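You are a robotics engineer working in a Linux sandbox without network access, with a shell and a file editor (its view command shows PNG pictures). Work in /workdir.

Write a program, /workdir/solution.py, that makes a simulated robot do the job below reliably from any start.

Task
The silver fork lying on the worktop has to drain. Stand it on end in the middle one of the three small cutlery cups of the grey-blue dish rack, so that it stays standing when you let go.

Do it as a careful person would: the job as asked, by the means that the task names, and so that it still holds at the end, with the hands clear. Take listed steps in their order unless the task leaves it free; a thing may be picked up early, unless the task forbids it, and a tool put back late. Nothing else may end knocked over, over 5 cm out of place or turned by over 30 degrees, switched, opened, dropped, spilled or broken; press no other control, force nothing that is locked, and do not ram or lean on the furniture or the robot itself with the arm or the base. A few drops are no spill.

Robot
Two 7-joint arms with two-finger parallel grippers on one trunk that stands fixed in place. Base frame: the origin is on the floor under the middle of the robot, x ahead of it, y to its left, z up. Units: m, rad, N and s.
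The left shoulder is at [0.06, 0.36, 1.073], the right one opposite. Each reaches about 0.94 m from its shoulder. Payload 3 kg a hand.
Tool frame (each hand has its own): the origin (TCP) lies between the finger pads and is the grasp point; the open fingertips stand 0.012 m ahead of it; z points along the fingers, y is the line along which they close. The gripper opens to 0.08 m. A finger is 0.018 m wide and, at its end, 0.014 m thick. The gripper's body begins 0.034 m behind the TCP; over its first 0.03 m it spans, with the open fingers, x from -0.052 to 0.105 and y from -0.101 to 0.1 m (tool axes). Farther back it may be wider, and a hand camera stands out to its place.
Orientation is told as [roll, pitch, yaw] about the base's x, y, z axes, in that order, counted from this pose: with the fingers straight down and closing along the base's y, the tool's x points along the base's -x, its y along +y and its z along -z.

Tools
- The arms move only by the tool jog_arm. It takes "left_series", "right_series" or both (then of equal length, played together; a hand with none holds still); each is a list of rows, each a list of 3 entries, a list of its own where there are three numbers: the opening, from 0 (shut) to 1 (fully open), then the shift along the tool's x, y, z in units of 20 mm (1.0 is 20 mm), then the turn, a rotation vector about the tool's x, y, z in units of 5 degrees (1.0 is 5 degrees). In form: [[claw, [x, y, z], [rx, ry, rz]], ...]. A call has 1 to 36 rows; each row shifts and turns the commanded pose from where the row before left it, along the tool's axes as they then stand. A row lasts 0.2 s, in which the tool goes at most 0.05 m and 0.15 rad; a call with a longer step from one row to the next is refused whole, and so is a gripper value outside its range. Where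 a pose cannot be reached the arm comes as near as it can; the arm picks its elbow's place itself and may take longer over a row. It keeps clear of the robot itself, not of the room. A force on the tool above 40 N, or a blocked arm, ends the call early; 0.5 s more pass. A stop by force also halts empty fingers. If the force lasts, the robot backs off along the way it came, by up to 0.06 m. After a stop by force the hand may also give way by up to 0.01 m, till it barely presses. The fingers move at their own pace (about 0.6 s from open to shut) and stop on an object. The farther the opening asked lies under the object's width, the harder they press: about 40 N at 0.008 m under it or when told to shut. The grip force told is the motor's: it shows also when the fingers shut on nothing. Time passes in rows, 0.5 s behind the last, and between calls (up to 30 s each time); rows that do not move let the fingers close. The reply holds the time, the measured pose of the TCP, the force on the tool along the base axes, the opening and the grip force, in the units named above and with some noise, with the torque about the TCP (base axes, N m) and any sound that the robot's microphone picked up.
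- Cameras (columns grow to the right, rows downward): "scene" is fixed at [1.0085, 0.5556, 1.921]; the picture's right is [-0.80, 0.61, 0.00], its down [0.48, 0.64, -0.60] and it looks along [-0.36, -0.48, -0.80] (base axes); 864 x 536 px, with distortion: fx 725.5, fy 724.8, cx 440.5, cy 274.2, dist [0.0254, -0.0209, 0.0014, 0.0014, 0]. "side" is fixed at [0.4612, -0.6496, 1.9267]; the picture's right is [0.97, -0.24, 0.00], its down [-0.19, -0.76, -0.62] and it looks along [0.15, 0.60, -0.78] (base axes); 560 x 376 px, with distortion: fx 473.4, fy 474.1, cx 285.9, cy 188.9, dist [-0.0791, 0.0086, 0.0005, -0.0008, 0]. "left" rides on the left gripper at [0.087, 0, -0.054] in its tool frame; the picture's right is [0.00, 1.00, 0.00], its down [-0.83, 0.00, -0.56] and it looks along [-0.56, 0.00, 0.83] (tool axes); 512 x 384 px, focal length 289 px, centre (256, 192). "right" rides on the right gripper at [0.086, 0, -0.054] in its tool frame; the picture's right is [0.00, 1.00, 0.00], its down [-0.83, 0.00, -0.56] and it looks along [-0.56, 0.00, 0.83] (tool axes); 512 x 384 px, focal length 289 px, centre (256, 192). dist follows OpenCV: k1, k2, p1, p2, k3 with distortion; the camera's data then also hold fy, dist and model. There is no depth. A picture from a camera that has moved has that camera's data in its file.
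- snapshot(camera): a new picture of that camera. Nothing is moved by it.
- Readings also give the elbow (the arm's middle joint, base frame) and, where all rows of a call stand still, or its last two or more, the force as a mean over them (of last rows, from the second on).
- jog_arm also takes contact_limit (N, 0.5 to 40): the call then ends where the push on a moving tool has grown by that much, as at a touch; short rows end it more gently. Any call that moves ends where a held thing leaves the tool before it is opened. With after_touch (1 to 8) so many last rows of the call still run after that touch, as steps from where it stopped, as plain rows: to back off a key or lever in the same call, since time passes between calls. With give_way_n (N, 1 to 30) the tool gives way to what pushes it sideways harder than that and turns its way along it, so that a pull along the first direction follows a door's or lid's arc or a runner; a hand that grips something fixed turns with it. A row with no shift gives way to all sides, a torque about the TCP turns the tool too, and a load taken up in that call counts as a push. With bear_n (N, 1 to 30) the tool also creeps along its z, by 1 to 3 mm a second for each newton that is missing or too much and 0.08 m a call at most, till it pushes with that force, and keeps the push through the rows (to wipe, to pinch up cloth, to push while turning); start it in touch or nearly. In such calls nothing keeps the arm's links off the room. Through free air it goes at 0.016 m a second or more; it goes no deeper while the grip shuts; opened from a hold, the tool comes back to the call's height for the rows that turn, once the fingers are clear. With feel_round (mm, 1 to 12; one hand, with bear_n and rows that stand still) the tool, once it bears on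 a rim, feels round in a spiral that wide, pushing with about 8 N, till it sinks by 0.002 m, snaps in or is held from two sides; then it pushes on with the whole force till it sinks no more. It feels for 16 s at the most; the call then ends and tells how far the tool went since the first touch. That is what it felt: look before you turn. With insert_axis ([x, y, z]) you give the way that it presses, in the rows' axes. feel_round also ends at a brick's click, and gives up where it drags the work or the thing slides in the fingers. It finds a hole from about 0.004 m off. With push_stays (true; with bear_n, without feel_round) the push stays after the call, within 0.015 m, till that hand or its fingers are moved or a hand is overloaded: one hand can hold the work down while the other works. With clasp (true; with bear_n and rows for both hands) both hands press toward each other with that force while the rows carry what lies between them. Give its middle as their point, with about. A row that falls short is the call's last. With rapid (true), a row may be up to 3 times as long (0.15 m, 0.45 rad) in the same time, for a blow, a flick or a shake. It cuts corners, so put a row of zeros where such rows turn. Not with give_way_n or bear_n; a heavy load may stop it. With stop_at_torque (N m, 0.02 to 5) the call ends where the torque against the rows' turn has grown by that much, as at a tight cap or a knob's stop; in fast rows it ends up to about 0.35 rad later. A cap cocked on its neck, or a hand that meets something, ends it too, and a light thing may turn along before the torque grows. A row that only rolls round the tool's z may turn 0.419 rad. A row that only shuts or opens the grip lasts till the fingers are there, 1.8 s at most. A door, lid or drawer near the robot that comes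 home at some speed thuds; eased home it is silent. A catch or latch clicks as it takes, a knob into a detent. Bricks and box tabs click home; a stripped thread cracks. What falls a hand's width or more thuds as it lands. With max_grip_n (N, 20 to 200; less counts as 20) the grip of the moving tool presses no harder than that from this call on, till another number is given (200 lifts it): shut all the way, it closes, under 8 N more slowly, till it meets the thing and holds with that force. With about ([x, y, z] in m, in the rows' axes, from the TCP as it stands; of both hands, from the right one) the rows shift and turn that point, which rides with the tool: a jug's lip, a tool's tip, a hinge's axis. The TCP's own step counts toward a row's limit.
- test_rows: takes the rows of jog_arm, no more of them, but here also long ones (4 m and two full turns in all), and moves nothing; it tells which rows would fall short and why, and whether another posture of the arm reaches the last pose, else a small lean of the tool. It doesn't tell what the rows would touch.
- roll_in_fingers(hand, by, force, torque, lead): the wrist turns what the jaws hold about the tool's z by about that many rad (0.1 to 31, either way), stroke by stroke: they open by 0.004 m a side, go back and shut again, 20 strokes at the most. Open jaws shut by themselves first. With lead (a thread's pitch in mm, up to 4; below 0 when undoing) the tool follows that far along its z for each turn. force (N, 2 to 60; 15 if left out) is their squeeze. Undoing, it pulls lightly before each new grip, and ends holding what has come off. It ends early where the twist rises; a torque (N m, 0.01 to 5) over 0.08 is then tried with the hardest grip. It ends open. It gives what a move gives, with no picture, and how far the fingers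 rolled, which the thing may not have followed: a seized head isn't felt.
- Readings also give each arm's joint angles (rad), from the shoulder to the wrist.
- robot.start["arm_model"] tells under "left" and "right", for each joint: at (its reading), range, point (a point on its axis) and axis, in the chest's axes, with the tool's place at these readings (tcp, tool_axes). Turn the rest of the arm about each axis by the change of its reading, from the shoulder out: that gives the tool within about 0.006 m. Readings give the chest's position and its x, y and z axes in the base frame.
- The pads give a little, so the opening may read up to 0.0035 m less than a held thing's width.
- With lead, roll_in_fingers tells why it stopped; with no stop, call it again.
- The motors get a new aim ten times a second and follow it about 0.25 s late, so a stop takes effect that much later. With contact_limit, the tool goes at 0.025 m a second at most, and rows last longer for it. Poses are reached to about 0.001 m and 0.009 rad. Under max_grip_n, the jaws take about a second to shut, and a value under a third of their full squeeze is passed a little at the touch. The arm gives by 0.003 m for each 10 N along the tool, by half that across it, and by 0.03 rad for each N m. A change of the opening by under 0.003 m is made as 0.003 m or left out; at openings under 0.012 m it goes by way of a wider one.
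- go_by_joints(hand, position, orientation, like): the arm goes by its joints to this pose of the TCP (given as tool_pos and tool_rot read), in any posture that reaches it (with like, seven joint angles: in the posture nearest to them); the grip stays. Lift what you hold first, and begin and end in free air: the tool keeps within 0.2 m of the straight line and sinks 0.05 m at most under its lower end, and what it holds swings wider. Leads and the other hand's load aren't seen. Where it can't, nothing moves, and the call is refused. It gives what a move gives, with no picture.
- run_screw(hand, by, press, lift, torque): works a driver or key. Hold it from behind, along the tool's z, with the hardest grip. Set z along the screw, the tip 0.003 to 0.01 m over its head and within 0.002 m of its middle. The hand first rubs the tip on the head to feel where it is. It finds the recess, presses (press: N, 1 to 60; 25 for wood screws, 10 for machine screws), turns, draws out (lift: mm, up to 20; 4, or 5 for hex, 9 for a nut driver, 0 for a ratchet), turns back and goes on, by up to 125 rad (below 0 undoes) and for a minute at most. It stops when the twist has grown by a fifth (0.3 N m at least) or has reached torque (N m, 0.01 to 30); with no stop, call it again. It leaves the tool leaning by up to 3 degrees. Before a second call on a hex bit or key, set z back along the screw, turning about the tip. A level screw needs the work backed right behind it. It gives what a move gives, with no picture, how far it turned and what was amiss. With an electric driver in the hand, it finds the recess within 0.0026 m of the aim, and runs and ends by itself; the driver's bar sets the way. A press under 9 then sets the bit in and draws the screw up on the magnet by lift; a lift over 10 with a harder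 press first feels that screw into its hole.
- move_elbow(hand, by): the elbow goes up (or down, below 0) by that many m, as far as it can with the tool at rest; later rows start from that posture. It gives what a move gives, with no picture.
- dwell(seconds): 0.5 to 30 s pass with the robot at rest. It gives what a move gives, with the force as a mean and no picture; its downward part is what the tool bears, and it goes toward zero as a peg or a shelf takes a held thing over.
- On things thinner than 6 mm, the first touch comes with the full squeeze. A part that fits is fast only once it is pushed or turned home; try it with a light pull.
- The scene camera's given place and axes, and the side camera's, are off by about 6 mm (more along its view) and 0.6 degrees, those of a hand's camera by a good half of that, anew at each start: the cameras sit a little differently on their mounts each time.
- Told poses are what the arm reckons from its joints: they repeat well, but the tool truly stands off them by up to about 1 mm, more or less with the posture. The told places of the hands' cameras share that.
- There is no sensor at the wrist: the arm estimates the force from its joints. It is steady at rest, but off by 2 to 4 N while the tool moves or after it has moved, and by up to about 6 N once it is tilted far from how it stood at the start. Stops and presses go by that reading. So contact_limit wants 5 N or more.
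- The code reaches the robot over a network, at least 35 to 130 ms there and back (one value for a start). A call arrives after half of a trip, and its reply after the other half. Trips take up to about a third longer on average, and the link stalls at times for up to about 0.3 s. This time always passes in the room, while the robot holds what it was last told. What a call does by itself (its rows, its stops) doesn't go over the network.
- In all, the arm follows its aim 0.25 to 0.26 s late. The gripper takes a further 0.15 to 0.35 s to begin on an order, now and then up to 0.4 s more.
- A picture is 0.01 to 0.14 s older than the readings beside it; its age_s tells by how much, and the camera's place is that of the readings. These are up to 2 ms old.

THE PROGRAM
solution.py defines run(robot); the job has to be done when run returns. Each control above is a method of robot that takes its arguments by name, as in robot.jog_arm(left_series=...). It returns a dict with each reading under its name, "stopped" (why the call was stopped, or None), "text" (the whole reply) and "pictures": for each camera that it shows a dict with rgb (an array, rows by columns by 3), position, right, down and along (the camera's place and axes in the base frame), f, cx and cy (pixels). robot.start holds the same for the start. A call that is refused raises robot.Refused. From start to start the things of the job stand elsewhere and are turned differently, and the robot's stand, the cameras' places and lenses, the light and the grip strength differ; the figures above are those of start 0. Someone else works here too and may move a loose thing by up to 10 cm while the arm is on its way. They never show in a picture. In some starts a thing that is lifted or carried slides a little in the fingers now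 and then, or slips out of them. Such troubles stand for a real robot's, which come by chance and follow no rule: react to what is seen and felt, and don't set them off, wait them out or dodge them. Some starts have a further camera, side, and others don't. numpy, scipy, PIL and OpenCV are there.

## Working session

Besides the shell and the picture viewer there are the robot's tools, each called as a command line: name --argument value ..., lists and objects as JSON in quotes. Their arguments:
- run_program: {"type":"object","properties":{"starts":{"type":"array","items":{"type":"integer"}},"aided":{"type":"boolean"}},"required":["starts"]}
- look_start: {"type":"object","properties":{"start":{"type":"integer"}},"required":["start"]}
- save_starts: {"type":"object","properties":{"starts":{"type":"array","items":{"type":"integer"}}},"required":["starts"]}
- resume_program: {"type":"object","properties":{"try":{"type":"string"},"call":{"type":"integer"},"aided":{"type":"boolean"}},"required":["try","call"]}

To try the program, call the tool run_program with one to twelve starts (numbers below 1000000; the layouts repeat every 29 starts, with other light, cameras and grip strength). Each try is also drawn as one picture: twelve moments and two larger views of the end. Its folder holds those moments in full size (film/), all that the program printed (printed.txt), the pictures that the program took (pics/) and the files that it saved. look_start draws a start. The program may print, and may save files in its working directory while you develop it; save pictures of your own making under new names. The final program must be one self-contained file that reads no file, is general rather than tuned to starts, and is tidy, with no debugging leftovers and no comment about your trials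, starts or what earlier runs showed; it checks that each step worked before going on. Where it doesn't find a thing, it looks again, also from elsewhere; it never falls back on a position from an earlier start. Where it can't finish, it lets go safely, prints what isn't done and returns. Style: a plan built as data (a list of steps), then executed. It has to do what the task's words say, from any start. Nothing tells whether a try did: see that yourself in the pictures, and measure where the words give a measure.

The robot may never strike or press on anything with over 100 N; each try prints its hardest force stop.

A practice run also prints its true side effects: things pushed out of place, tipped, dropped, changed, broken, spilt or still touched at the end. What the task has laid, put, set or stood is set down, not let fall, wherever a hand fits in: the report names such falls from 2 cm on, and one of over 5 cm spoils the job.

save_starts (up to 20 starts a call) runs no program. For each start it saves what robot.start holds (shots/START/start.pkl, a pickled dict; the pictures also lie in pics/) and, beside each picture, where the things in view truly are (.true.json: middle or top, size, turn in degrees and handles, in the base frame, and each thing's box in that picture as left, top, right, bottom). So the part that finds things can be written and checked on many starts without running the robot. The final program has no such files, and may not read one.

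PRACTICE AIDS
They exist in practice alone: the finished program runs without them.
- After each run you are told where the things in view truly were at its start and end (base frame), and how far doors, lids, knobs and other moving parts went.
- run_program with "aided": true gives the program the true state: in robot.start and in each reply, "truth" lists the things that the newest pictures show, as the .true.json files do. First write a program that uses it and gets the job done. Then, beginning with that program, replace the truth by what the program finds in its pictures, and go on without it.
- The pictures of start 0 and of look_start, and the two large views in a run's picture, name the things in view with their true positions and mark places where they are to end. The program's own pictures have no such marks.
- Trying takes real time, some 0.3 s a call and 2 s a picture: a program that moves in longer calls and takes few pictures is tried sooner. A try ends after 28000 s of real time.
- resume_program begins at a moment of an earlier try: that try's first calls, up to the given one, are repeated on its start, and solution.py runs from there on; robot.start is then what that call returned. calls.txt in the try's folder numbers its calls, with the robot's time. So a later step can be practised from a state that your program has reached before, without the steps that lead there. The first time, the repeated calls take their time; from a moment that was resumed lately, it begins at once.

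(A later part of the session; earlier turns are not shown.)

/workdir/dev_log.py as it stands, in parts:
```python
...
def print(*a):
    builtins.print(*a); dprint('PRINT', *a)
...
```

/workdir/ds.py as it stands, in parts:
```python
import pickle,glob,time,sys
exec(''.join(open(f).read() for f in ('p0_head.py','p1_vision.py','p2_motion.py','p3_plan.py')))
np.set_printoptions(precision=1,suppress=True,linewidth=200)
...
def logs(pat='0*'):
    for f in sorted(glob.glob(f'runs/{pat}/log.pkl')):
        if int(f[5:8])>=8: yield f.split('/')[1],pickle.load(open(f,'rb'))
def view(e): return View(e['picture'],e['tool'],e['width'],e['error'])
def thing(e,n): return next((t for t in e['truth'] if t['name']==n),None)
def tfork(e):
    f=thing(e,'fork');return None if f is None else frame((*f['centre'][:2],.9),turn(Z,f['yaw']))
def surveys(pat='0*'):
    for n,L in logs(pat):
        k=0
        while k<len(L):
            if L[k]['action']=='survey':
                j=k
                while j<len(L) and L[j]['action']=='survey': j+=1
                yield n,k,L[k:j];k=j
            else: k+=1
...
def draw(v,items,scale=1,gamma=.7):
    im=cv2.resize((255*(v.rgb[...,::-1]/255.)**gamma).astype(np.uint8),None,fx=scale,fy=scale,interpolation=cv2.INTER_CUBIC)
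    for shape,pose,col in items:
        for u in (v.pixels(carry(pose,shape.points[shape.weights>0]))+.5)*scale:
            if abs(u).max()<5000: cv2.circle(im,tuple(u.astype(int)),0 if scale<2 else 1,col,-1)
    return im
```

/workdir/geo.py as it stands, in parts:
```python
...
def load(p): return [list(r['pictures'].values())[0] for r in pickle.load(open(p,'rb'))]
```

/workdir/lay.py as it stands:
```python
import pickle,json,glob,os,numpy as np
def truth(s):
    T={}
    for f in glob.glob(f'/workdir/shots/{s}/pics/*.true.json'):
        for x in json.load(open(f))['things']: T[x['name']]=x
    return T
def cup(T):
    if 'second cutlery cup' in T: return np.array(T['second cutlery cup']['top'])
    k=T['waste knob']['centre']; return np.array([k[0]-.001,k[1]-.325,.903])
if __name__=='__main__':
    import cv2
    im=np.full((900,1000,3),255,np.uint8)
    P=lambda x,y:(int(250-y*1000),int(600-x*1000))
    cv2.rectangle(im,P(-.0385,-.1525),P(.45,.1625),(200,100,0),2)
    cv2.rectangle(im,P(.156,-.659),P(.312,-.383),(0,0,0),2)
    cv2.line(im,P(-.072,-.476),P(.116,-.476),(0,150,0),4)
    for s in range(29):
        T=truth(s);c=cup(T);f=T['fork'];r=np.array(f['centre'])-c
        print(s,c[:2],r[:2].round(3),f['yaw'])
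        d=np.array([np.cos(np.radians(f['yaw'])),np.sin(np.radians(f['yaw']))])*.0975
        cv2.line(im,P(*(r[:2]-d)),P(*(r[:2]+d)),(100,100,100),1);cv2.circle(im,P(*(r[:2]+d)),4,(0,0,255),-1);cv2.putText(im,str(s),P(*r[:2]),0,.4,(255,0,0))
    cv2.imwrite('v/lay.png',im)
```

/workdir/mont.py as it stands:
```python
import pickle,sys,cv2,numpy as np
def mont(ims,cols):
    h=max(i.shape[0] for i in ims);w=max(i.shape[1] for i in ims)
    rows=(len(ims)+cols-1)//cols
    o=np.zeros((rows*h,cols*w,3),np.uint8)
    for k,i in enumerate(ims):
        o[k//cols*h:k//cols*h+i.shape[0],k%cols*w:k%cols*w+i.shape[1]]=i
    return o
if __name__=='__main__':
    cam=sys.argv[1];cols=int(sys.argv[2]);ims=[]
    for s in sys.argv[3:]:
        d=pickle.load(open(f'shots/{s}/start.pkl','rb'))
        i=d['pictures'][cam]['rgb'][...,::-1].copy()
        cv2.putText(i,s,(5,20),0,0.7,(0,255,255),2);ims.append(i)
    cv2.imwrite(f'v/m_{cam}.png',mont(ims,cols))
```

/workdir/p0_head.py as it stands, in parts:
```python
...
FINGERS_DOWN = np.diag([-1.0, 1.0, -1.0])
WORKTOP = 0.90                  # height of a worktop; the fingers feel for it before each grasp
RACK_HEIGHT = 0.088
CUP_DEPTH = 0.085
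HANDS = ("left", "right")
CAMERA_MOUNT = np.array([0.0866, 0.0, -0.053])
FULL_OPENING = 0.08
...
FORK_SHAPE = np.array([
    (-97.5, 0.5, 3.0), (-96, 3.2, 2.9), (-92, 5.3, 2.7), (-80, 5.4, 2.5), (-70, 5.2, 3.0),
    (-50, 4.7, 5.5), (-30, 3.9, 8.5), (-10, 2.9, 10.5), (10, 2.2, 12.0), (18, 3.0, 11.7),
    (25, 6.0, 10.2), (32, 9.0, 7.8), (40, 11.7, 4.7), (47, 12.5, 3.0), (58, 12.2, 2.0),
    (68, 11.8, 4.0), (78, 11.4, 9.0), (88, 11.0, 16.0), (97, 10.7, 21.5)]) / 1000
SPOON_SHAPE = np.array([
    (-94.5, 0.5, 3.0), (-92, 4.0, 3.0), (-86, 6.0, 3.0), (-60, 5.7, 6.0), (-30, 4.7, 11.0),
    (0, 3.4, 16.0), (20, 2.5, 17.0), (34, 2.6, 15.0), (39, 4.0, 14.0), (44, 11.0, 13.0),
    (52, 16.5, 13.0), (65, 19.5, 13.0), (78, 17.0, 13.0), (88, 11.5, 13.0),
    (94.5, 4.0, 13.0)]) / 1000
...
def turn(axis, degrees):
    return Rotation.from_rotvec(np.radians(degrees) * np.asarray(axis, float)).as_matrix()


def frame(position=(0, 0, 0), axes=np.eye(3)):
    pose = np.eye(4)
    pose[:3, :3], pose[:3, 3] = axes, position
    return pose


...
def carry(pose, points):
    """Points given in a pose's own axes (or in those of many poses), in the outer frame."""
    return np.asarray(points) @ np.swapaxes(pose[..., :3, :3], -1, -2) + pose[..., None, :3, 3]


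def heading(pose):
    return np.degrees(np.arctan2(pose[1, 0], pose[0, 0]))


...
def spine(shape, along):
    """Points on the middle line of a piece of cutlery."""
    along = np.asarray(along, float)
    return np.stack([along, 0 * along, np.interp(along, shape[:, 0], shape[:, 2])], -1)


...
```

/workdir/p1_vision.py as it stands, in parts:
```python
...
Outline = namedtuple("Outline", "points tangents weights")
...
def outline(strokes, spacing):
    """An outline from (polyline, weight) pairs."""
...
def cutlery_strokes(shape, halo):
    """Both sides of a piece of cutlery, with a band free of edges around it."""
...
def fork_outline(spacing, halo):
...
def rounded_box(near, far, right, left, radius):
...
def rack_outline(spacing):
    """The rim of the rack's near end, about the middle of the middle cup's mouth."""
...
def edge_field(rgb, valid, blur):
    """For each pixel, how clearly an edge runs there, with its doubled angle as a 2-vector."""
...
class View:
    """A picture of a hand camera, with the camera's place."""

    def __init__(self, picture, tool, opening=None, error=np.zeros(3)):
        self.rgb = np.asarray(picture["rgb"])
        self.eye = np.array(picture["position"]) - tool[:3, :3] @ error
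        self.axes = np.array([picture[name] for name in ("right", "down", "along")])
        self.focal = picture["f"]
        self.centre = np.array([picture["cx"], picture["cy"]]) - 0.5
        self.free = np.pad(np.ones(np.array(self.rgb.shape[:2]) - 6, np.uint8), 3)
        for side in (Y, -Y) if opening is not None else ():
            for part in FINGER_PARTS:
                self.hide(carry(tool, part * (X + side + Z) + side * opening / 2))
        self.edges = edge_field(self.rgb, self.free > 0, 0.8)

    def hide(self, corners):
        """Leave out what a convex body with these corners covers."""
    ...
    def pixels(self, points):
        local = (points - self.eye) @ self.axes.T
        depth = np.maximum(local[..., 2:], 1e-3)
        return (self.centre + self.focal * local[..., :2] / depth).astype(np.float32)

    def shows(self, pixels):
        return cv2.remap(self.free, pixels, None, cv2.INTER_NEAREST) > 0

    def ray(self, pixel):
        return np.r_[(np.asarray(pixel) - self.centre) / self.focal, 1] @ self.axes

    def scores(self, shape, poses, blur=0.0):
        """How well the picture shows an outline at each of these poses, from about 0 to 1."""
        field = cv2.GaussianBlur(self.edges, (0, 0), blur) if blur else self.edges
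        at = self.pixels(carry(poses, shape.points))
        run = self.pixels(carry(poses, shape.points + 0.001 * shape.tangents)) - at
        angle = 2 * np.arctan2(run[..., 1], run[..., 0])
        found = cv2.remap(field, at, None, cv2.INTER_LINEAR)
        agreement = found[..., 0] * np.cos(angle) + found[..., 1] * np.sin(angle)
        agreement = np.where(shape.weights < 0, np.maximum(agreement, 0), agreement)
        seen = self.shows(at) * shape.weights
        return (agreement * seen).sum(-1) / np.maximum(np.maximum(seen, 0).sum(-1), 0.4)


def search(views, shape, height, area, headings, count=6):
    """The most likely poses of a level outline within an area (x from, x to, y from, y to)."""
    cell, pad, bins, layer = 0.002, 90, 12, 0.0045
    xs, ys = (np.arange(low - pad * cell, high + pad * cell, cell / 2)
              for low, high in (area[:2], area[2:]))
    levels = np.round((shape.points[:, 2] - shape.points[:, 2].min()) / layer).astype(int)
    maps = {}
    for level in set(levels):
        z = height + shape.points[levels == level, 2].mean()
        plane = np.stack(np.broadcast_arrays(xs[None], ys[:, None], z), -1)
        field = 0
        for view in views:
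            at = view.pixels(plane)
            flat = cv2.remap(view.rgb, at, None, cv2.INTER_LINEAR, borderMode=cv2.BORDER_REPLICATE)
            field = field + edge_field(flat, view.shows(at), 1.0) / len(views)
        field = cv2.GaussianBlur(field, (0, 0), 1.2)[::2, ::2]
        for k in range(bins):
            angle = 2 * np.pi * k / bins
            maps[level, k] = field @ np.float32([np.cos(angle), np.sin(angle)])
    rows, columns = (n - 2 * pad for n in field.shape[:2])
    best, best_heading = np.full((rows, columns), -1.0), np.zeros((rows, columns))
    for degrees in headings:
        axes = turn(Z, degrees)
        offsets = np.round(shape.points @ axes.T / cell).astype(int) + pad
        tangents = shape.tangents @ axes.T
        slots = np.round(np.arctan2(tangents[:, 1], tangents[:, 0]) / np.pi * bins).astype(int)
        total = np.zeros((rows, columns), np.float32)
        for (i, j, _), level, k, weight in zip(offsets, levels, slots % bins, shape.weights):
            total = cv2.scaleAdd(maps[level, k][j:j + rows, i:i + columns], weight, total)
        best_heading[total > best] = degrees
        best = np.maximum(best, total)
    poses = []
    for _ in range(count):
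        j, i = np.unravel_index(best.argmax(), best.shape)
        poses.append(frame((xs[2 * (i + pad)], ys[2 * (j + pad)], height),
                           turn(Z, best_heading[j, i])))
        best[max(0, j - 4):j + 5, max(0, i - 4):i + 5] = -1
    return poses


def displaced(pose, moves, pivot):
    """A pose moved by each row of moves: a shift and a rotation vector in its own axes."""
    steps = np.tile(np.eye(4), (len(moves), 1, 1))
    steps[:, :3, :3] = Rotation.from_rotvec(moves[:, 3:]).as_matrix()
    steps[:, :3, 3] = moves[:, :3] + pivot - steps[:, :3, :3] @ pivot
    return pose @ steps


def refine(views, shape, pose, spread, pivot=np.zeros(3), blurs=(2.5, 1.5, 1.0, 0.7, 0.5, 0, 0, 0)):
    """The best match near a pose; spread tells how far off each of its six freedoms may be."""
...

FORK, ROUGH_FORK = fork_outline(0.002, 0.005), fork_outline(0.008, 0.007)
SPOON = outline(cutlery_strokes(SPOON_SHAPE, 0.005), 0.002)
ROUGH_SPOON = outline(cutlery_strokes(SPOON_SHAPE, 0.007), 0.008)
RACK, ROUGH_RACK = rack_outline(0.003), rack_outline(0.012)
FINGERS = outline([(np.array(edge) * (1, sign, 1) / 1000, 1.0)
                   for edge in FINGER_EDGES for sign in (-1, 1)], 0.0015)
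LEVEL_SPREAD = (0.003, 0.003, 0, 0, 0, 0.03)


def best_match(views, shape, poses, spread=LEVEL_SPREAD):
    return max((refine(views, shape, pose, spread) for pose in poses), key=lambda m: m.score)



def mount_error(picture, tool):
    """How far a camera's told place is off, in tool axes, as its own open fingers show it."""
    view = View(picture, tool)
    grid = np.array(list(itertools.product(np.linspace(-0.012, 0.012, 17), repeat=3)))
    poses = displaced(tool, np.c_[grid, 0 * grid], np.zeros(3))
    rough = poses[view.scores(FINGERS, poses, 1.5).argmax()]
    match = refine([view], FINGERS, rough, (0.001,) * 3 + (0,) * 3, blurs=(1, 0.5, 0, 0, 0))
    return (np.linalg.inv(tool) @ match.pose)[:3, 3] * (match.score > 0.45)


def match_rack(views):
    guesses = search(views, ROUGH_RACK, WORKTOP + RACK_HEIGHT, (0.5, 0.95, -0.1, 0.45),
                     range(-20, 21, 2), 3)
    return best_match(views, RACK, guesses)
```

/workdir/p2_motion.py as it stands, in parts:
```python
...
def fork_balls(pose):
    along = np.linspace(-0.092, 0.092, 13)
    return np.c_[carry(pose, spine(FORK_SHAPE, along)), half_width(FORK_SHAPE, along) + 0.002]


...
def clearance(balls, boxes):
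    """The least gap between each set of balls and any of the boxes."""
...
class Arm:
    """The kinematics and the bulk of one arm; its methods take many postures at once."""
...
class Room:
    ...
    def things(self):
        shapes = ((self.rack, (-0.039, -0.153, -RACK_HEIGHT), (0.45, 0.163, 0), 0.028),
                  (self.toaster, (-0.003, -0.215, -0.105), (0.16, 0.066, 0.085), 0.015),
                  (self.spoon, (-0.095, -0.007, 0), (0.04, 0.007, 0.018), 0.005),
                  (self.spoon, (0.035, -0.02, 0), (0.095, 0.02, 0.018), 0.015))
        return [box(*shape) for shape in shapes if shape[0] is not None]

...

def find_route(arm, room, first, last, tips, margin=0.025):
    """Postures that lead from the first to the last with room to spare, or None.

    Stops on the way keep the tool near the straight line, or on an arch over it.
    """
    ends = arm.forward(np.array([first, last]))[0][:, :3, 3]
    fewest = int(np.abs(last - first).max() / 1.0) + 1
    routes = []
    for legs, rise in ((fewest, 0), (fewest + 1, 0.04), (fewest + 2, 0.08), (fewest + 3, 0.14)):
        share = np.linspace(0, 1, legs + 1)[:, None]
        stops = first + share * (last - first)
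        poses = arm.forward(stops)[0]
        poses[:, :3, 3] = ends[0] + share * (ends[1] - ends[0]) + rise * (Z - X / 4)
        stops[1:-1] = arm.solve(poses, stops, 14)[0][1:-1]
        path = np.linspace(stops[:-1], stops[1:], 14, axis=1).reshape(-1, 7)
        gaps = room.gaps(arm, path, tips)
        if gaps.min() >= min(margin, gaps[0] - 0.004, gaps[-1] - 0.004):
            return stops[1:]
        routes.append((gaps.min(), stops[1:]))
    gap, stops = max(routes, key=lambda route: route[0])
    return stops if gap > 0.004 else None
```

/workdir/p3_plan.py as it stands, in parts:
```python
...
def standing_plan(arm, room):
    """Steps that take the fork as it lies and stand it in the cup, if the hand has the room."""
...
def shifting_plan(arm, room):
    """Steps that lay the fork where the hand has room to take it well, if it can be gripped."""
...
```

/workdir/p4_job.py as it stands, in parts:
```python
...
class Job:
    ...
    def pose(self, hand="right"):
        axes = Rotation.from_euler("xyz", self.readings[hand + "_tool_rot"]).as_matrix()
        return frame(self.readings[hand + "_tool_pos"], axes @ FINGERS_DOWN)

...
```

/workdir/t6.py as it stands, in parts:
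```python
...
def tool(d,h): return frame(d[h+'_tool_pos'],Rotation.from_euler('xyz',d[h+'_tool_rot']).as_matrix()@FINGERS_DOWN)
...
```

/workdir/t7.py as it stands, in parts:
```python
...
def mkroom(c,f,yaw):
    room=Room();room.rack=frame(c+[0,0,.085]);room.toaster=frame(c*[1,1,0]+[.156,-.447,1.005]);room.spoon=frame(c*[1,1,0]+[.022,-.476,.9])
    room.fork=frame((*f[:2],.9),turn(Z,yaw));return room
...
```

View /workdir/v/a.png

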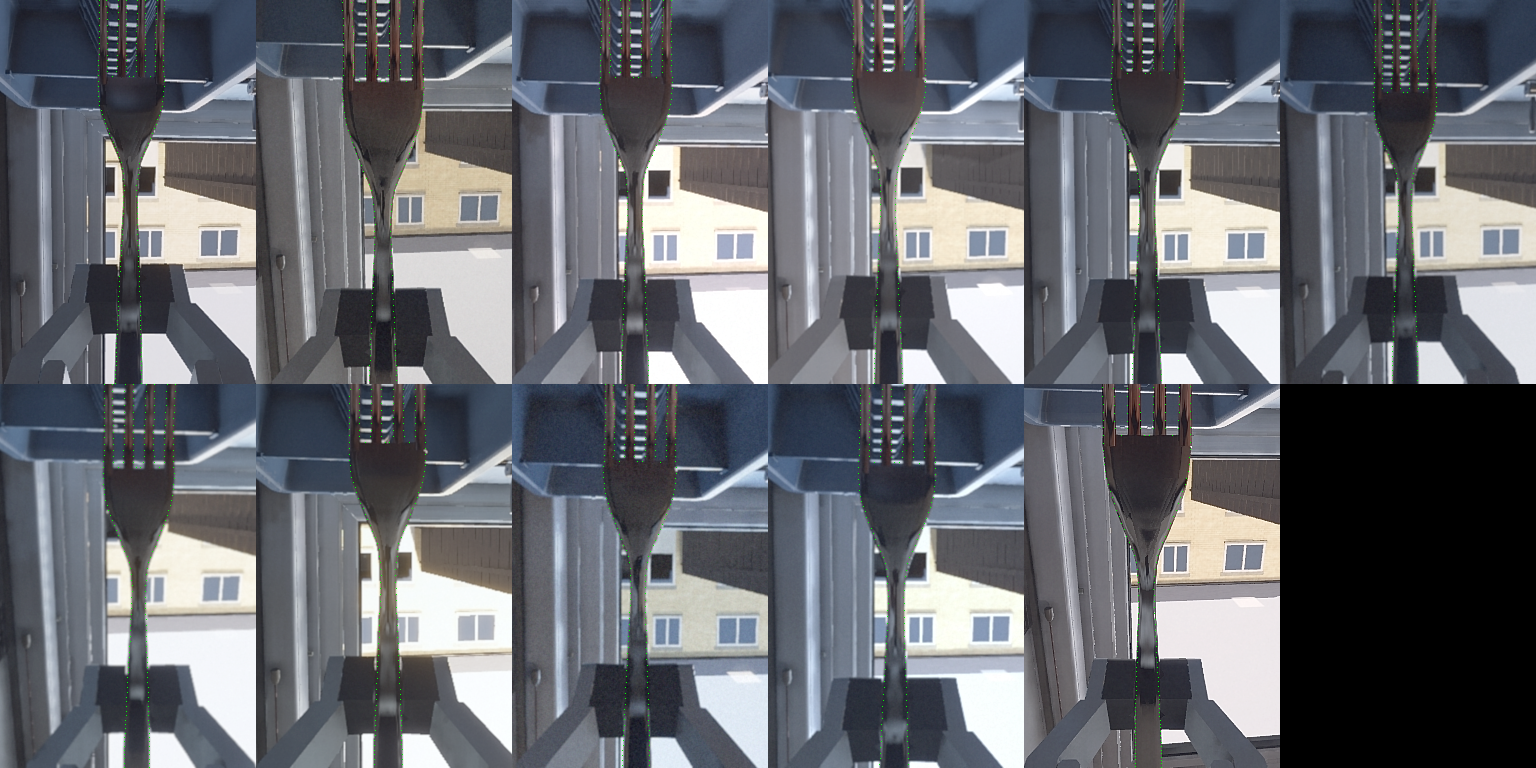

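```bash
cd /workdir && python - <<'EOF'
p=open('p1_vision.py').read()
p=p.replace('''    def __init__(self, picture, tool, opening=None, error=np.zeros(3)):
        self.rgb = np.asarray(picture["rgb"])
        self.eye = np.array(picture["position"]) - tool[:3, :3] @ error
''','''    def __init__(self, picture, tool, mount=CAMERA_MOUNT, opening=None):
        self.rgb = np.asarray(picture["rgb"])
        self.eye = carry(tool, [mount])[0]
''')
p=p.replace('''        return (agreement * seen).sum(-1) / np.maximum(np.maximum(seen, 0).sum(-1), 0.4)
''','''        return (agreement * seen).sum(-1) / np.maximum(np.maximum(seen, 0).sum(-1), self.least)

    def share(self, shape, pose):
        """How much of an outline lies in the open part of the picture."""
        return self.shows(self.pixels(carry(pose[None], shape.points)))[0] @ shape.weights.clip(0)
''')
p=p.replace('''        self.edges = edge_field(self.rgb, self.free > 0, 0.8)
''','''        self.edges = edge_field(self.rgb, self.free > 0, 0.8)
        self.least = 0.75       # the share of an outline that a full score needs in view
''')
i=p.index('FORK, ROUGH_FORK =')
p=p[:i]+'''FORK, ROUGH_FORK = fork_outline(0.002, 0.005), fork_outline(0.008, 0.007)
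SPOON = outline(cutlery_strokes(SPOON_SHAPE, 0.005), 0.002)
ROUGH_SPOON = outline(cutlery_strokes(SPOON_SHAPE, 0.007), 0.008)
RACK, ROUGH_RACK = rack_outline(0.003), rack_outline(0.012)
LABEL = outline([(rounded_box(-0.027, 0.027, -0.06, 0.06, 0.001)[:, ::-1], 1.0)], 0.003)
FINGERS = outline([(np.array(edge) * (1, sign, 1) / 1000, 1.0)
                   for edge in FINGER_EDGES for sign in (-1, 1)], 0.0015)
LEVEL_SPREAD = (0.003, 0.003, 0, 0, 0, 0.03)
FACE_DOWN = frame((0, 0, 0.0132), turn(Y, -5.2) @ turn(X, 180))


def best(matches):
    return max(matches, key=lambda match: match.score)


def sweep(views, shape, pose, reach, counts, spread, pivot=np.zeros(3)):
    """The best match on a grid of moves, which reach so far in each freedom, refined."""
    grid = itertools.product(*(np.linspace(-far, far, n) for far, n in zip(reach, counts)))
    poses = displaced(pose, np.array(list(grid)), pivot)
    scores = np.mean([view.scores(shape, poses, 2.0) for view in views], 0)
    return refine(views, shape, poses[scores.argmax()], spread, pivot)


def camera_mount(picture, tool):
    """Where a hand's camera sits in its tool frame, as its own open fingers show it."""
    match = sweep([View(picture, tool)], FINGERS, tool, (0.012,) * 3 + (0,) * 3,
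                  (17, 17, 17, 1, 1, 1), (0.001,) * 3 + (0,) * 3)
    return CAMERA_MOUNT - (np.linalg.inv(tool) @ match.pose)[:3, 3] * (match.score > 0.45)


def match_rack(view):
    guesses = search(view, ROUGH_RACK, WORKTOP + RACK_HEIGHT, (0.5, 0.95, -0.1, 0.45),
                     range(-30, 31, 2), 3)
    return best(refine([view], RACK, guess, LEVEL_SPREAD) for guess in guesses)


def match_toaster(view, area):
    """The toaster's place, told by the middle of the yellow label on its front."""
    xs, ys = np.arange(area[0], area[1], 0.003), np.arange(area[2], area[3], 0.003)
    plane = np.stack(np.broadcast_arrays(xs[None], ys[:, None], WORKTOP + LABEL_HEIGHT), -1)
    at = view.pixels(plane)
    red, green, blue = cv2.split(cv2.remap(view.rgb, at, None, cv2.INTER_LINEAR) + np.float32(8))
    yellow = cv2.blur(np.log(np.minimum(red, 1.15 * green) / blue) * view.shows(at), (11, 35))
    guess = frame(plane[np.unravel_index(yellow.argmax(), yellow.shape)])
    return sweep([view], LABEL, guess, (0.03, 0.03, 0, 0, 0, 0.1), (21, 21, 1, 1, 1, 5),
                 LEVEL_SPREAD)


def match_spoon(view, area):
    guesses = search(view, ROUGH_SPOON, WORKTOP, area, range(0, 360, 3), 3)
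    return best(refine([view], SPOON, guess, LEVEL_SPREAD) for guess in guesses)


def match_fork(view, area):
    """The fork lying anywhere in an area, face up or face down."""
    matches = []
    for side in (frame(), FACE_DOWN):
        rough = Outline(carry(side, ROUGH_FORK.points), ROUGH_FORK.tangents @ side[:3, :3].T,
                        ROUGH_FORK.weights)
        guesses = search(view, rough, WORKTOP, area, range(0, 360, 3), 3)
        matches += [refine([view], FORK, guess @ side, LEVEL_SPREAD) for guess in guesses]
    return best(matches)


def follow_lying(view, fork):
    """The fork on the worktop, near where it was."""
    return sweep([view], FORK, fork, (0.018, 0.012, 0, 0, 0, 0.12), (9, 17, 1, 1, 1, 13),
                 (0.002, 0.001, 0, 0, 0, 0.015))


def follow_held(view, tool, in_hand):
    """The fork in the fingers, where it may have slid or swung."""
    pivot = spine(FORK_SHAPE, np.linalg.inv(in_hand)[0, 3])
    spread = (0.003, 0.001, 0.0015, 0.04, 0.04, 0.015)
    still = refine([view], FORK, tool @ in_hand, spread, pivot)
    moved = sweep([view], FORK, tool @ in_hand, (0.024, 0, 0.003, 0, 0.6, 0.05),
                  (13, 1, 3, 1, 25, 5), spread, pivot)
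    return moved if moved.score > still.score + 0.02 else still


def match_standing(views, upright):
    """The part above the rim of a fork that was let go upright in the cup and may lean now."""
    free = carry(upright, FORK.points)[:, 2] > WORKTOP + RACK_HEIGHT + 0.01
    shape = Outline(FORK.points[free], FORK.tangents[free],
                    FORK.weights[free] / FORK.weights[free].clip(0).sum())
    foot = spine(FORK_SHAPE, -0.097 * np.sign(upright[2, 0]))
    return sweep(views, shape, upright, (0, 0.016, 0.008, 0, 0.35, 0.35), (1, 5, 3, 1, 25, 25),
                 (0.003, 0.003, 0.003, 0.2, 0.02, 0.02), foot)
'''
p=p.replace('''def search(views, shape, height, area, headings, count=6):''','''def search(view, shape, height, area, headings, count):''')
p=p.replace('''        field = 0
        for view in views:
            at = view.pixels(plane)
            flat = cv2.remap(view.rgb, at, None, cv2.INTER_LINEAR, borderMode=cv2.BORDER_REPLICATE)
            field = field + edge_field(flat, view.shows(at), 1.0) / len(views)
        field = cv2.GaussianBlur(field, (0, 0), 1.2)[::2, ::2]
''','''        at = view.pixels(plane)
        flat = cv2.remap(view.rgb, at, None, cv2.INTER_LINEAR, borderMode=cv2.BORDER_REPLICATE)
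        field = cv2.GaussianBlur(edge_field(flat, view.shows(at), 1.0), (0, 0), 1.2)[::2, ::2]
''')
p=p.replace('''    best, best_heading = np.full((rows, columns), -1.0), np.zeros((rows, columns))''','''    top, top_heading = np.full((rows, columns), -1.0), np.zeros((rows, columns))''').replace("best_heading[total > best] = degrees","top_heading[total > top] = degrees").replace("best = np.maximum(best, total)","top = np.maximum(top, total)").replace("np.unravel_index(best.argmax(), best.shape)","np.unravel_index(top.argmax(), top.shape)").replace("best_heading[j, i]","top_heading[j, i]").replace("        best[max(0, j - 4)","        top[max(0, j - 4)")
p=p.replace('''    def ray(self, pixel):
        return np.r_[(np.asarray(pixel) - self.centre) / self.focal, 1] @ self.axes

''','')
open('p1_vision.py','w').write(p)
p=open('p0_head.py').read()
p=p.replace('CUP_DEPTH = 0.085\n','CUP_DEPTH = 0.085\nLABEL_HEIGHT = 0.105            # of the middle of the yellow label on the toaster\n')
open('p0_head.py','w').write(p)
p=open('ds.py').read()
p=p.replace("def view(e): return View(e['picture'],e['tool'],e['width'],e['error'])","def view(e): return View(e['picture'],e['tool'],e['mount'],e['width'])")
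p=p.replace("        if int(f[5:8])>=8: yield f.split('/')[1],pickle.load(open(f,'rb'))","""        if int(f[5:8])>=8:
            L=pickle.load(open(f,'rb'))
            if L and 'mount' not in L[0]:
                import json
                M={}
                for h in HANDS:
                    j=json.load(open(f.replace('log.pkl',f'pics/000_{h}.json')));j['rgb']=cv2.imread(f.replace('log.pkl',f'pics/000_{h}.png'))[...,::-1].copy()
                    M[h]=j
                s=int(f.split('start')[1].split('/')[0]);d=pickle.load(open(f'shots/{s}/start.pkl','rb'))
                M={h:camera_mount(d['pictures'][h],frame(d[h+'_tool_pos'],Rotation.from_euler('xyz',d[h+'_tool_rot']).as_matrix()@FINGERS_DOWN)) for h in HANDS}
                for e in L: e['mount']=M[e['hand']]
                pickle.dump(L,open(f,'wb'))
            yield f.split('/')[1],L""")
open('ds.py','w').write(p)
EOF
cat > t11.py <<'EOF'
exec(open('ds.py').read())
from lay import truth,cup
ims=[]
for n,L in logs():
    s=int(n.split('start')[1]);c=cup(truth(s%29));o=n
    r=match_rack(view(L[0]));o+=' rack %.2f %s %.1f'%(r.score,(r.pose[:2,3]-c[:2])*1e3,heading(r.pose))
    for k,e in enumerate(L):
        if e['hand']=='left' and e['action'] in('watch_cup','aim_at_cup'):
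            v=view(e);v.least=.5;m=refine([v],RACK,r.pose,LEVEL_SPREAD);o+=' | %.2f %s'%(m.score,(m.pose[:2,3]-c[:2])*1e3)
    area=(c[0]-.14,c[0]+.32,c[1]-.62,c[1]-.14)
    for k in (2,3):
        v=view(L[k]);m=match_toaster(v,(c[0]+.05,c[0]+.33,c[1]-.7,c[1]-.2));o+=' T %.2f %s'%(m.score,(m.pose[:2,3]-c[:2]-[.156,-.447])*1e3)
    m=match_spoon(v,area);o+=' S %.2f %s'%(m.score,(m.pose[:2,3]-c[:2]-[.022,-.476])*1e3)
    V=[view(e) for e in L[-2:]];e=[e for e in L if e['in_hand'] is not None][-1];U=e['right']@e['in_hand']
    t=time.time();m=match_standing(V,U);o+=' stand %.2f %s %s %.1fs'%(m.score,[round(float(v.scores(FORK,m.pose[None])[0]),2) for v in V],(carry(m.pose,[[0,0,.011]])[0]-thing(L[-1],'fork')['centre'])*1e3,time.time()-t)
    o+=' neg %.2f'%match_standing([view(L[1])],U).score
    ims+=[draw(v,[(FORK,m.pose,(0,255,0))])[:,100:400] for v in V]
    print(o,flush=True)
cv2.imwrite('v/a.png',mont(ims[:18],6))
EOF
ls shots | tr '\n' ' '
```

```text
0 1 10 11 12 13 14 15 16 17 18 19 2 20 21 22 23 24 25 26 27 28 29 3 30 31 32 33 34 35 36 37 38 39 4 5 6 7 8 9 
```

save_starts --starts '[40,45,49,55]'

```text
shots/40: start.pkl, pics/000_scene.true.json, pics/000_right.true.json, pics/000_left.true.json, pics/000_side.true.json
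shots/45: start.pkl, pics/000_scene.true.json, pics/000_right.true.json, pics/000_left.true.json, pics/000_side.true.json
shots/49: start.pkl, pics/000_scene.true.json, pics/000_right.true.json, pics/000_left.true.json, pics/000_side.true.json
shots/55: start.pkl, pics/000_scene.true.json, pics/000_right.true.json, pics/000_left.true.json, pics/000_side.true.json
```

```bash
cd /workdir && python t11.py
```

```text
008_start13 rack 0.74 [-0.1  0. ] 0.1 | 0.57 [-1.6  1.1] | 0.56 [-1.7  1.2] T 0.88 [-4.8 -0.3] T 0.60 [-3.8 -1.2] S 0.59 [ 0.7 -0.5] stand 0.75 [0.33, 0.25] [ 0.8 -1.2  0.3] 1.4s neg 0.12
008_start2 rack 0.66 [0.2 2.5] -0.4 | 0.47 [1.1 1.8] | 0.49 [1.2 2. ] T 0.86 [-3.2  1.7] T 0.53 [-2.1  1.3] S 0.61 [1.2 1.5] stand 0.69 [0.29, 0.23] [ 1.4  0.4 -0.6] 1.3s neg 0.10
008_start4 rack 0.71 [-1.3  0.7] 0.0 | 0.55 [-1.5  3.5] | 0.54 [-1.7  3.7] T 0.87 [1.3 0.4] T 0.57 [-0.1 -0.8] S 0.58 [-3.9  2.1] stand 0.76 [0.36, 0.24] [2.4 0.2 1.6] 1.4s neg 0.19
009_start32 rack 0.71 [ 0.  -0.3] 0.2 | 0.62 [-1.   1.5] | 0.60 [-0.8  1.5] T 0.91 [-5.1 -0.4] T 0.61 [-4.  -0.6] S 0.56 [1.1 0.9] stand 0.68 [0.24, 0.25] [ 1.4 -0.6  1.1] 1.4s neg 0.10
009_start34 rack 0.68 [2.3 2.1] 0.1 | 0.56 [2.7 2.2] | 0.54 [2.7 2.8] T 0.92 [ 2.4 -0.6] T 0.58 [ 2.4 -0.5] S 0.57 [ 5.5 -0.6] stand 0.64 [0.24, 0.26] [4.4 0.7 2.4] 1.3s neg 0.10
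009_start37 rack 0.83 [-0.2 -0.2] -0.1 | 0.70 [-0.8  2.1] | 0.67 [-0.9  2.1] T 0.85 [-2.6 -1.8] T 0.52 [-0.2 -0.3] S 0.54 [ 2.5 -2.2] stand 0.66 [0.21, 0.26] [-0.5  1.3  0.2] 1.4s neg 0.11
009_start38 rack 0.77 [-0.3  4.2] -0.3 | 0.65 [-0.1  2. ] | 0.62 [-0.2  1.9] T 0.84 [-7.8 -0.4] T 0.55 [-6.8 -0.6] S 0.53 [-4.8  0.4] stand 0.78 [0.33, 0.21] [ 2.  -0.9 -2.6] 1.2s neg 0.29
009_start40 rack 0.77 [0.5 1.8] 0.1 | 0.68 [1.7 1.7] | 0.65 [1.5 2.1] T 0.88 [-4.2  1.1] T 0.57 [-1.2  0.2] S 0.57 [-5.7  1.2] stand 0.81 [0.34, 0.28] [1.3 0.9 1.1] 1.3s neg 0.32
009_start45 rack 0.79 [0.5 0.3] -0.1 | 0.61 [-0.7  1.9] | 0.58 [-0.8  1.9] T 0.80 [-0.1  2. ] T 0.53 [-0.6  0.6] S 0.53 [2.5 2.4] stand 0.70 [0.27, 0.24] [ 2.3 -0.3  1.6] 1.4s neg 0.10
009_start49 rack 0.70 [0.4 2.6] -0.2 | 0.53 [1.  2.1] | 0.53 [0.9 2.5] T 0.86 [-5.3  0.5] T 0.46 [-7.1 -1. ] S 0.57 [-0.   1.2] stand 0.60 [0.25, 0.2] [ 3.4  0.1 -1.7] 1.2s neg 0.24
009_start55 rack 0.66 [ 0.4 -0.1] 0.1 | 0.54 [ 1.  -0.6] | 0.52 [-0.2  0.6] T 0.90 [-3.9  0.7] T 0.58 [-3.7 -1.2] S 0.64 [1.  0.5] stand 0.75 [0.36, 0.25] [ 1.3 -0.4  1.3] 1.4s neg 0.22
```

View /workdir/v/a.png

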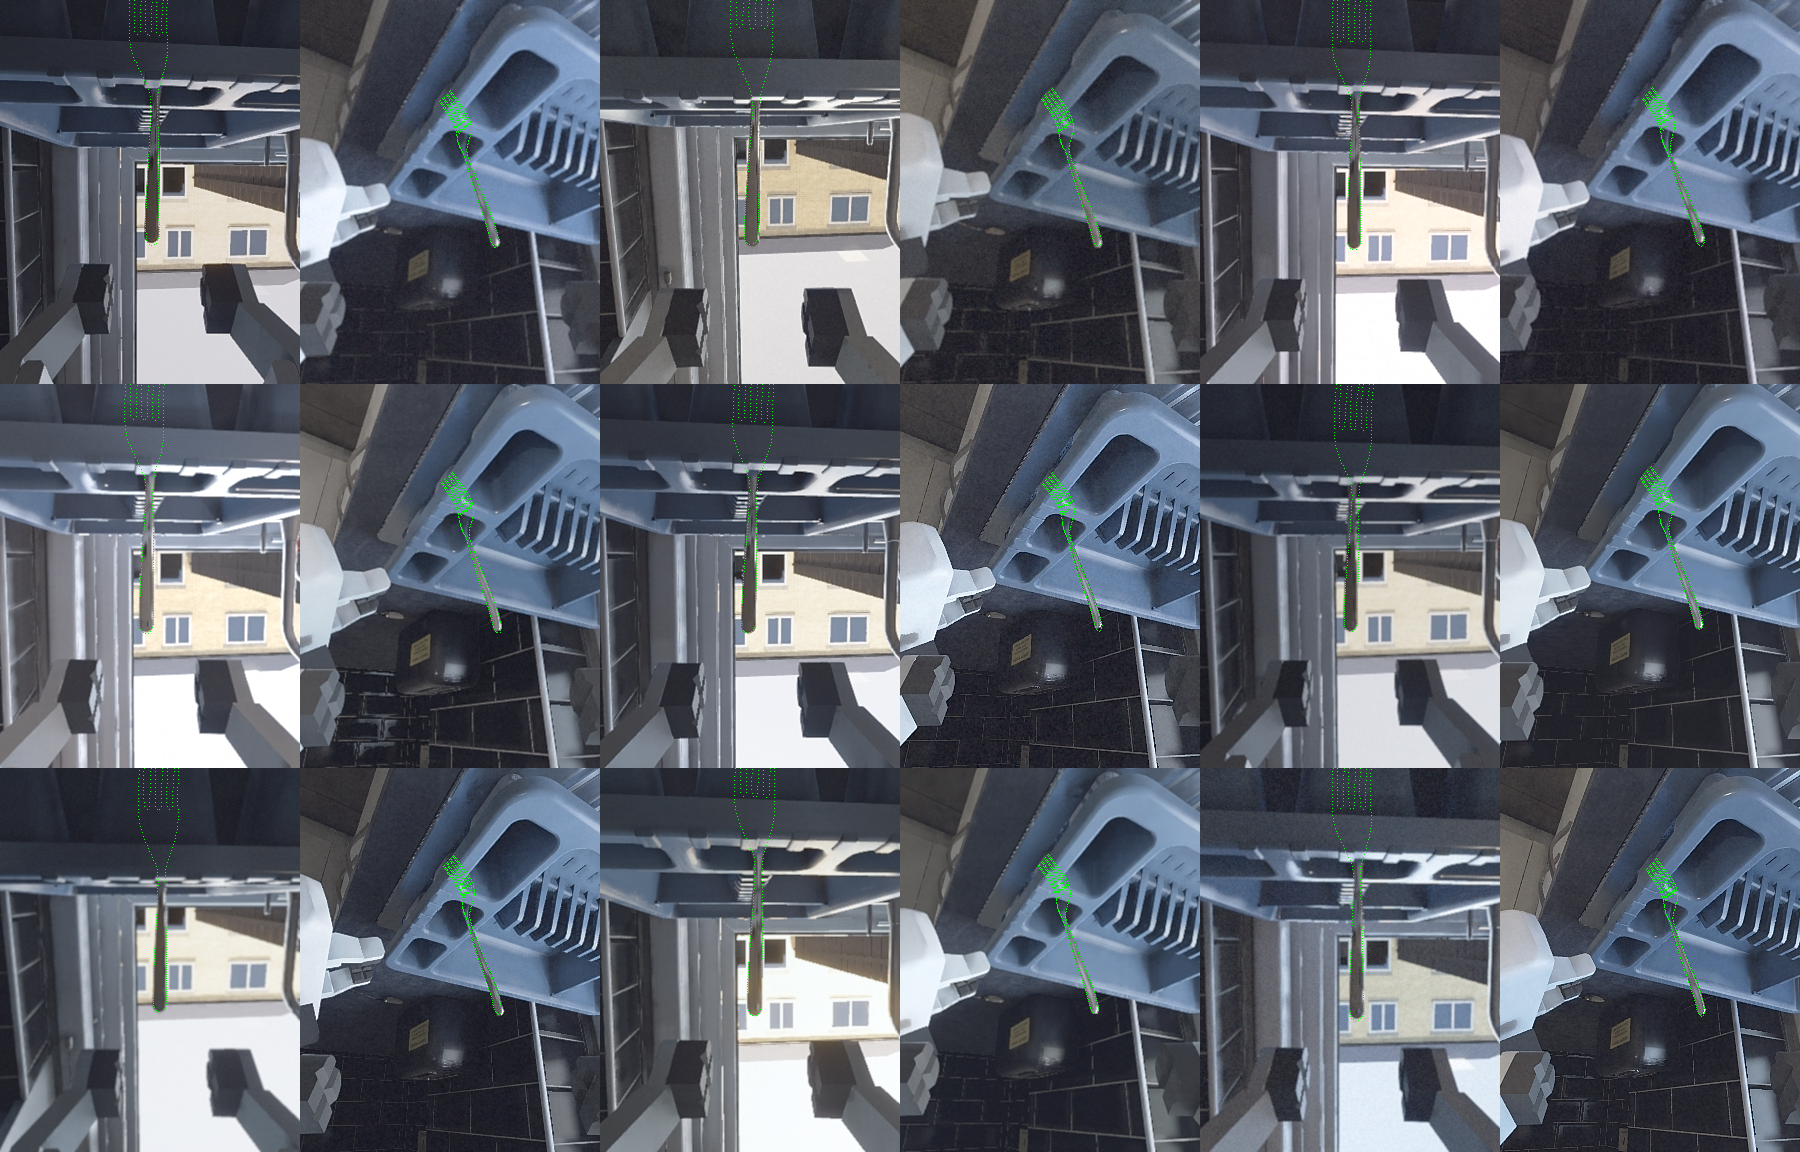

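```bash
cd /workdir && sed -i 's/def find_route(arm, room, first, last, tips, margin=0.025):/def find_route(arm, room, first, last, tips, margin=0.015):/; s/    for legs, rise in ((fewest, 0), (fewest + 1, 0.04), (fewest + 2, 0.08), (fewest + 3, 0.14)):/    for extra, rise in ((0, 0), (2, 0), (2, 0.025), (2, 0.05), (3, 0.09), (3, 0.14)):/; s/share = np.linspace(0, 1, legs + 1)\[:, None\]/share = np.linspace(0, 1, fewest + extra + 1)[:, None]/' p2_motion.py && cat > t12.py <<'EOF'
import sys
exec(open('t7.py').read().split("if __name__")[0])
rng=np.random.default_rng(int(sys.argv[1]));im=np.full((900,1000,3),255,np.uint8)
P=lambda x,y:(int(100-y*1400),int(600-x*1400))
cv2.rectangle(im,P(-.0385,-.1525),P(.45,.1625),(200,100,0),2);cv2.rectangle(im,P(.156,-.659),P(.312,-.383),(0,0,0),2);cv2.line(im,P(-.072,-.476),P(.116,-.476),(0,150,0),4);cv2.line(im,P(-.1,.1),P(-.1,-.7),(0,0,0),1)
cnt={};N=0;bad=[]
while N<int(sys.argv[2]):
    s=rng.integers(29);d=pickle.load(open(f'shots/{s}/start.pkl','rb'));T=truth(s);c=cup(T)
    a=rng.uniform(0,6.28);f=np.array(T['fork']['centre'])+rng.uniform(.03,.1)*np.array([np.cos(a),np.sin(a),0]);yaw=T['fork']['yaw']+rng.uniform(-12,12)
    room=mkroom(c,f,yaw);arm=Arm(d,'right')
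    if clearance(fork_balls(room.fork),room.things())<.005 or f[0]-c[0]<-.075: continue
    N+=1;k='direct';p=standing_plan(arm,room)
    if p is None: k='shift';p=shifting_plan(arm,room)
    if p is None and 'nudging_plan' in globals(): k='nudge';p=nudging_plan(arm,room)
    if p is None: k='none'
    if k in('none','nudge'): bad.append((int(s),f,yaw))
    cnt[k]=cnt.get(k,0)+1
    e=carry(room.fork,[[-.097,0,0],[.097,0,0]])[:,:2]-c[:2];col={'direct':(210,210,210),'shift':(200,230,180),'none':(0,0,255),'nudge':(255,0,255)}[k]
    cv2.line(im,P(*e[0]),P(*e[1]),col,1+(k in('none','nudge')));cv2.circle(im,P(*e[1]),4,col,-1)
print(cnt);cv2.imwrite(f'v/cov{sys.argv[1]}.png',im);pickle.dump(bad,open(f'v/bad{sys.argv[1]}.pkl','wb'))
EOF
(OMP_NUM_THREADS=1 python t12.py 1 200 & OMP_NUM_THREADS=1 python t12.py 2 200; wait); python -c "
import cv2,numpy as np
cv2.imwrite('/workdir/v/a.png',np.minimum(cv2.imread('/workdir/v/cov1.png'),cv2.imread('/workdir/v/cov2.png')))"
```

```text
{'direct': 127, 'shift': 60, 'none': 13}
{'shift': 73, 'direct': 108, 'none': 19}
```

View /workdir/v/a.png

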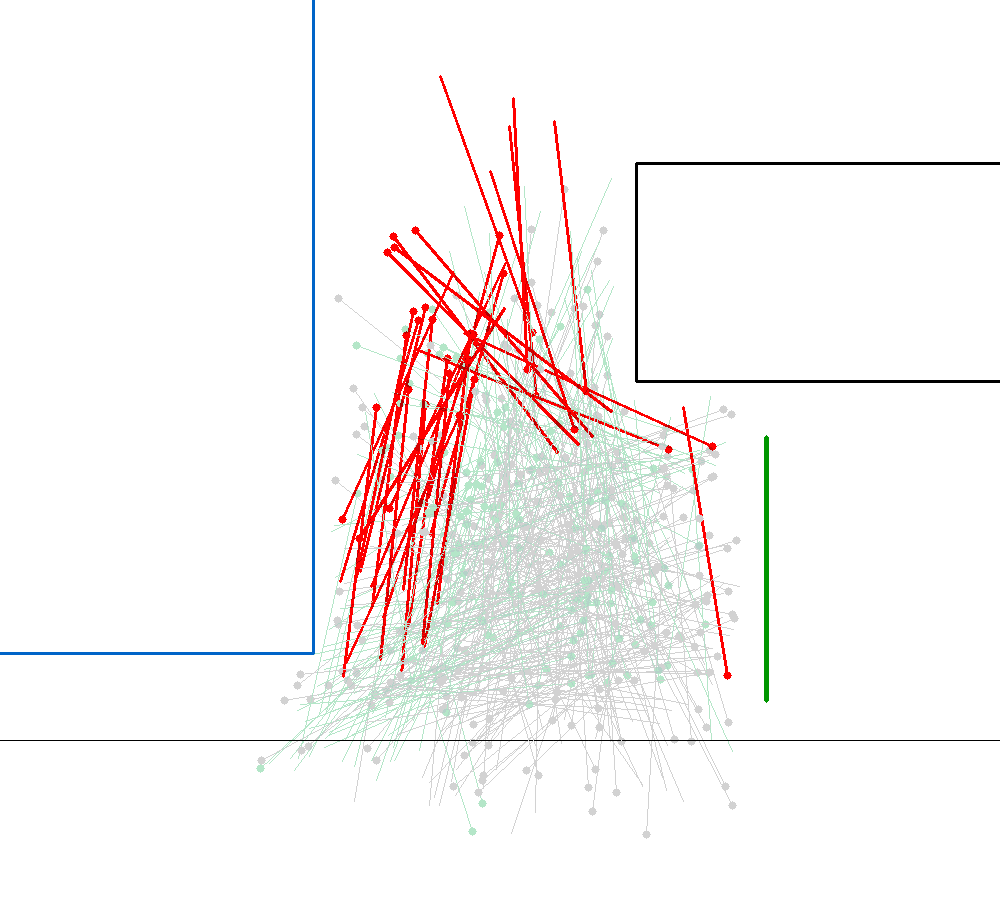

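```bash
cd /workdir && cut -c1-260 runs/007_start15/printed.txt; echo; cut -c1-260 runs/007_start3/printed.txt
```

```text
move right [ 0.55 -0.15  1.15] err [-0.0002  0.0004 -0.0004] [ 0.     0.003 -0.004] None [0.281, -0.087, 0.12, 1.967, 0.012, 1.265, 0.4] [-0.6, -0.7, 0.8] 0.0 []
go right [[ 0.7   0.53 -0.42  1.74  0.52  0.47  1.24]] [0.] [0.682, 0.52, -0.401, 1.744, 0.504, 0.456, 1.251] 1.9 None
move right [ 0.798 -0.127  0.927] err [ 0.0002 -0.0001  0.001 ] [-0.006  0.003  0.005] None [0.59, 0.71, -0.319, 1.609, 0.569, 0.41, 1.183] [-0.2, -0.2, -0.3] 0.0 []
move right [ 0.798 -0.127  0.907] err [-0.0002 -0.0009  0.0155] [-0.006  0.003  0.004] stopped in row 5 (right hand): the force on the tool changed by as much as was asked; the commanded pose now lies on the row's line, as far along as the tool got [0.586, 0.7
[{'centre': [0.858, -0.116, 0.911], 'yaw': -171.0, 'tilt': 0, 'foot_top_z': [0.9, 0.922]}]
move right [ 0.648 -0.108  0.922] err [ 0.0126  0.0026 -0.0015] [ 0.005 -0.027  0.001] None [0.754, 0.417, -0.29, 2.14, 0.625, 0.103, 1.182] [10.2, -1.6, 25.5] 0.0 []
[{'centre': [0.718, -0.094, 0.925], 'yaw': -171.0, 'tilt': 14, 'foot_top_z': [0.891, 0.959]}]
move right [ 0.661 -0.105  1.021] err [-0.0023  0.001  -0.0156] [-0.001  0.027 -0.004] None [0.946, 0.258, -0.536, 2.124, 0.363, 0.344, 1.417] [0.6, -1.7, -1.6] 0.0 []
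[{'centre': [0.72, -0.093, 0.911], 'yaw': -171.0, 'tilt': 0, 'foot_top_z': [0.9, 0.922]}]

move right [ 0.55 -0.15  1.15] err [-0.0001 -0.0001 -0.0002] [ 0.     0.    -0.002] None [0.265, -0.091, 0.134, 1.97, 0.012, 1.26, 0.398] [-0.1, 0.2, 0.8] 0.0 []
go right [[ 0.35  0.31  0.23  1.9   0.13  0.72 -1.09]] [0.] [0.332, 0.319, 0.251, 1.894, 0.117, 0.728, -1.082] 2.8 None
move right [0.64  0.01  0.935] err [0.     0.0004 0.0008] [ 0.003 -0.003  0.003] None [0.326, 0.492, 0.241, 1.831, 0.094, 0.616, -1.119] [-0.3, 1.8, 1.3] 0.0 []
move right [0.64  0.01  0.915] err [0.0001 0.0001 0.0014] [ 0.005 -0.004  0.002] None [0.326, 0.522, 0.241, 1.84, 0.091, 0.576, -1.122] [-0.7, 3.0, 5.0] 0.0 []
[{'centre': [0.661, -0.053, 0.911], 'yaw': -20.0, 'tilt': 0, 'foot_top_z': [0.9, 0.922]}]
move right [ 0.64  -0.08   0.916] err [-0.0004  0.0082 -0.0005] [ 0.005  0.003 -0.005] None [0.18, 0.428, 0.269, 1.99, 0.157, 0.55, -1.276] [-2.1, 14.2, 16.5] 0.0 []
[{'centre': [0.66, -0.082, 0.911], 'yaw': 5.0, 'tilt': 0, 'foot_top_z': [0.9, 0.922]}]
move right [ 0.64  -0.072  1.016] err [ 0.0006 -0.0056 -0.0096] [-0.013  0.003  0.004] None [0.162, 0.281, 0.276, 1.941, 0.15, 0.749, -1.253] [-1.1, 2.6, -0.1] 0.0 []
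[{'centre': [0.66, -0.085, 0.911], 'yaw': 6.0, 'tilt': 0, 'foot_top_z': [0.9, 0.922]}]
```

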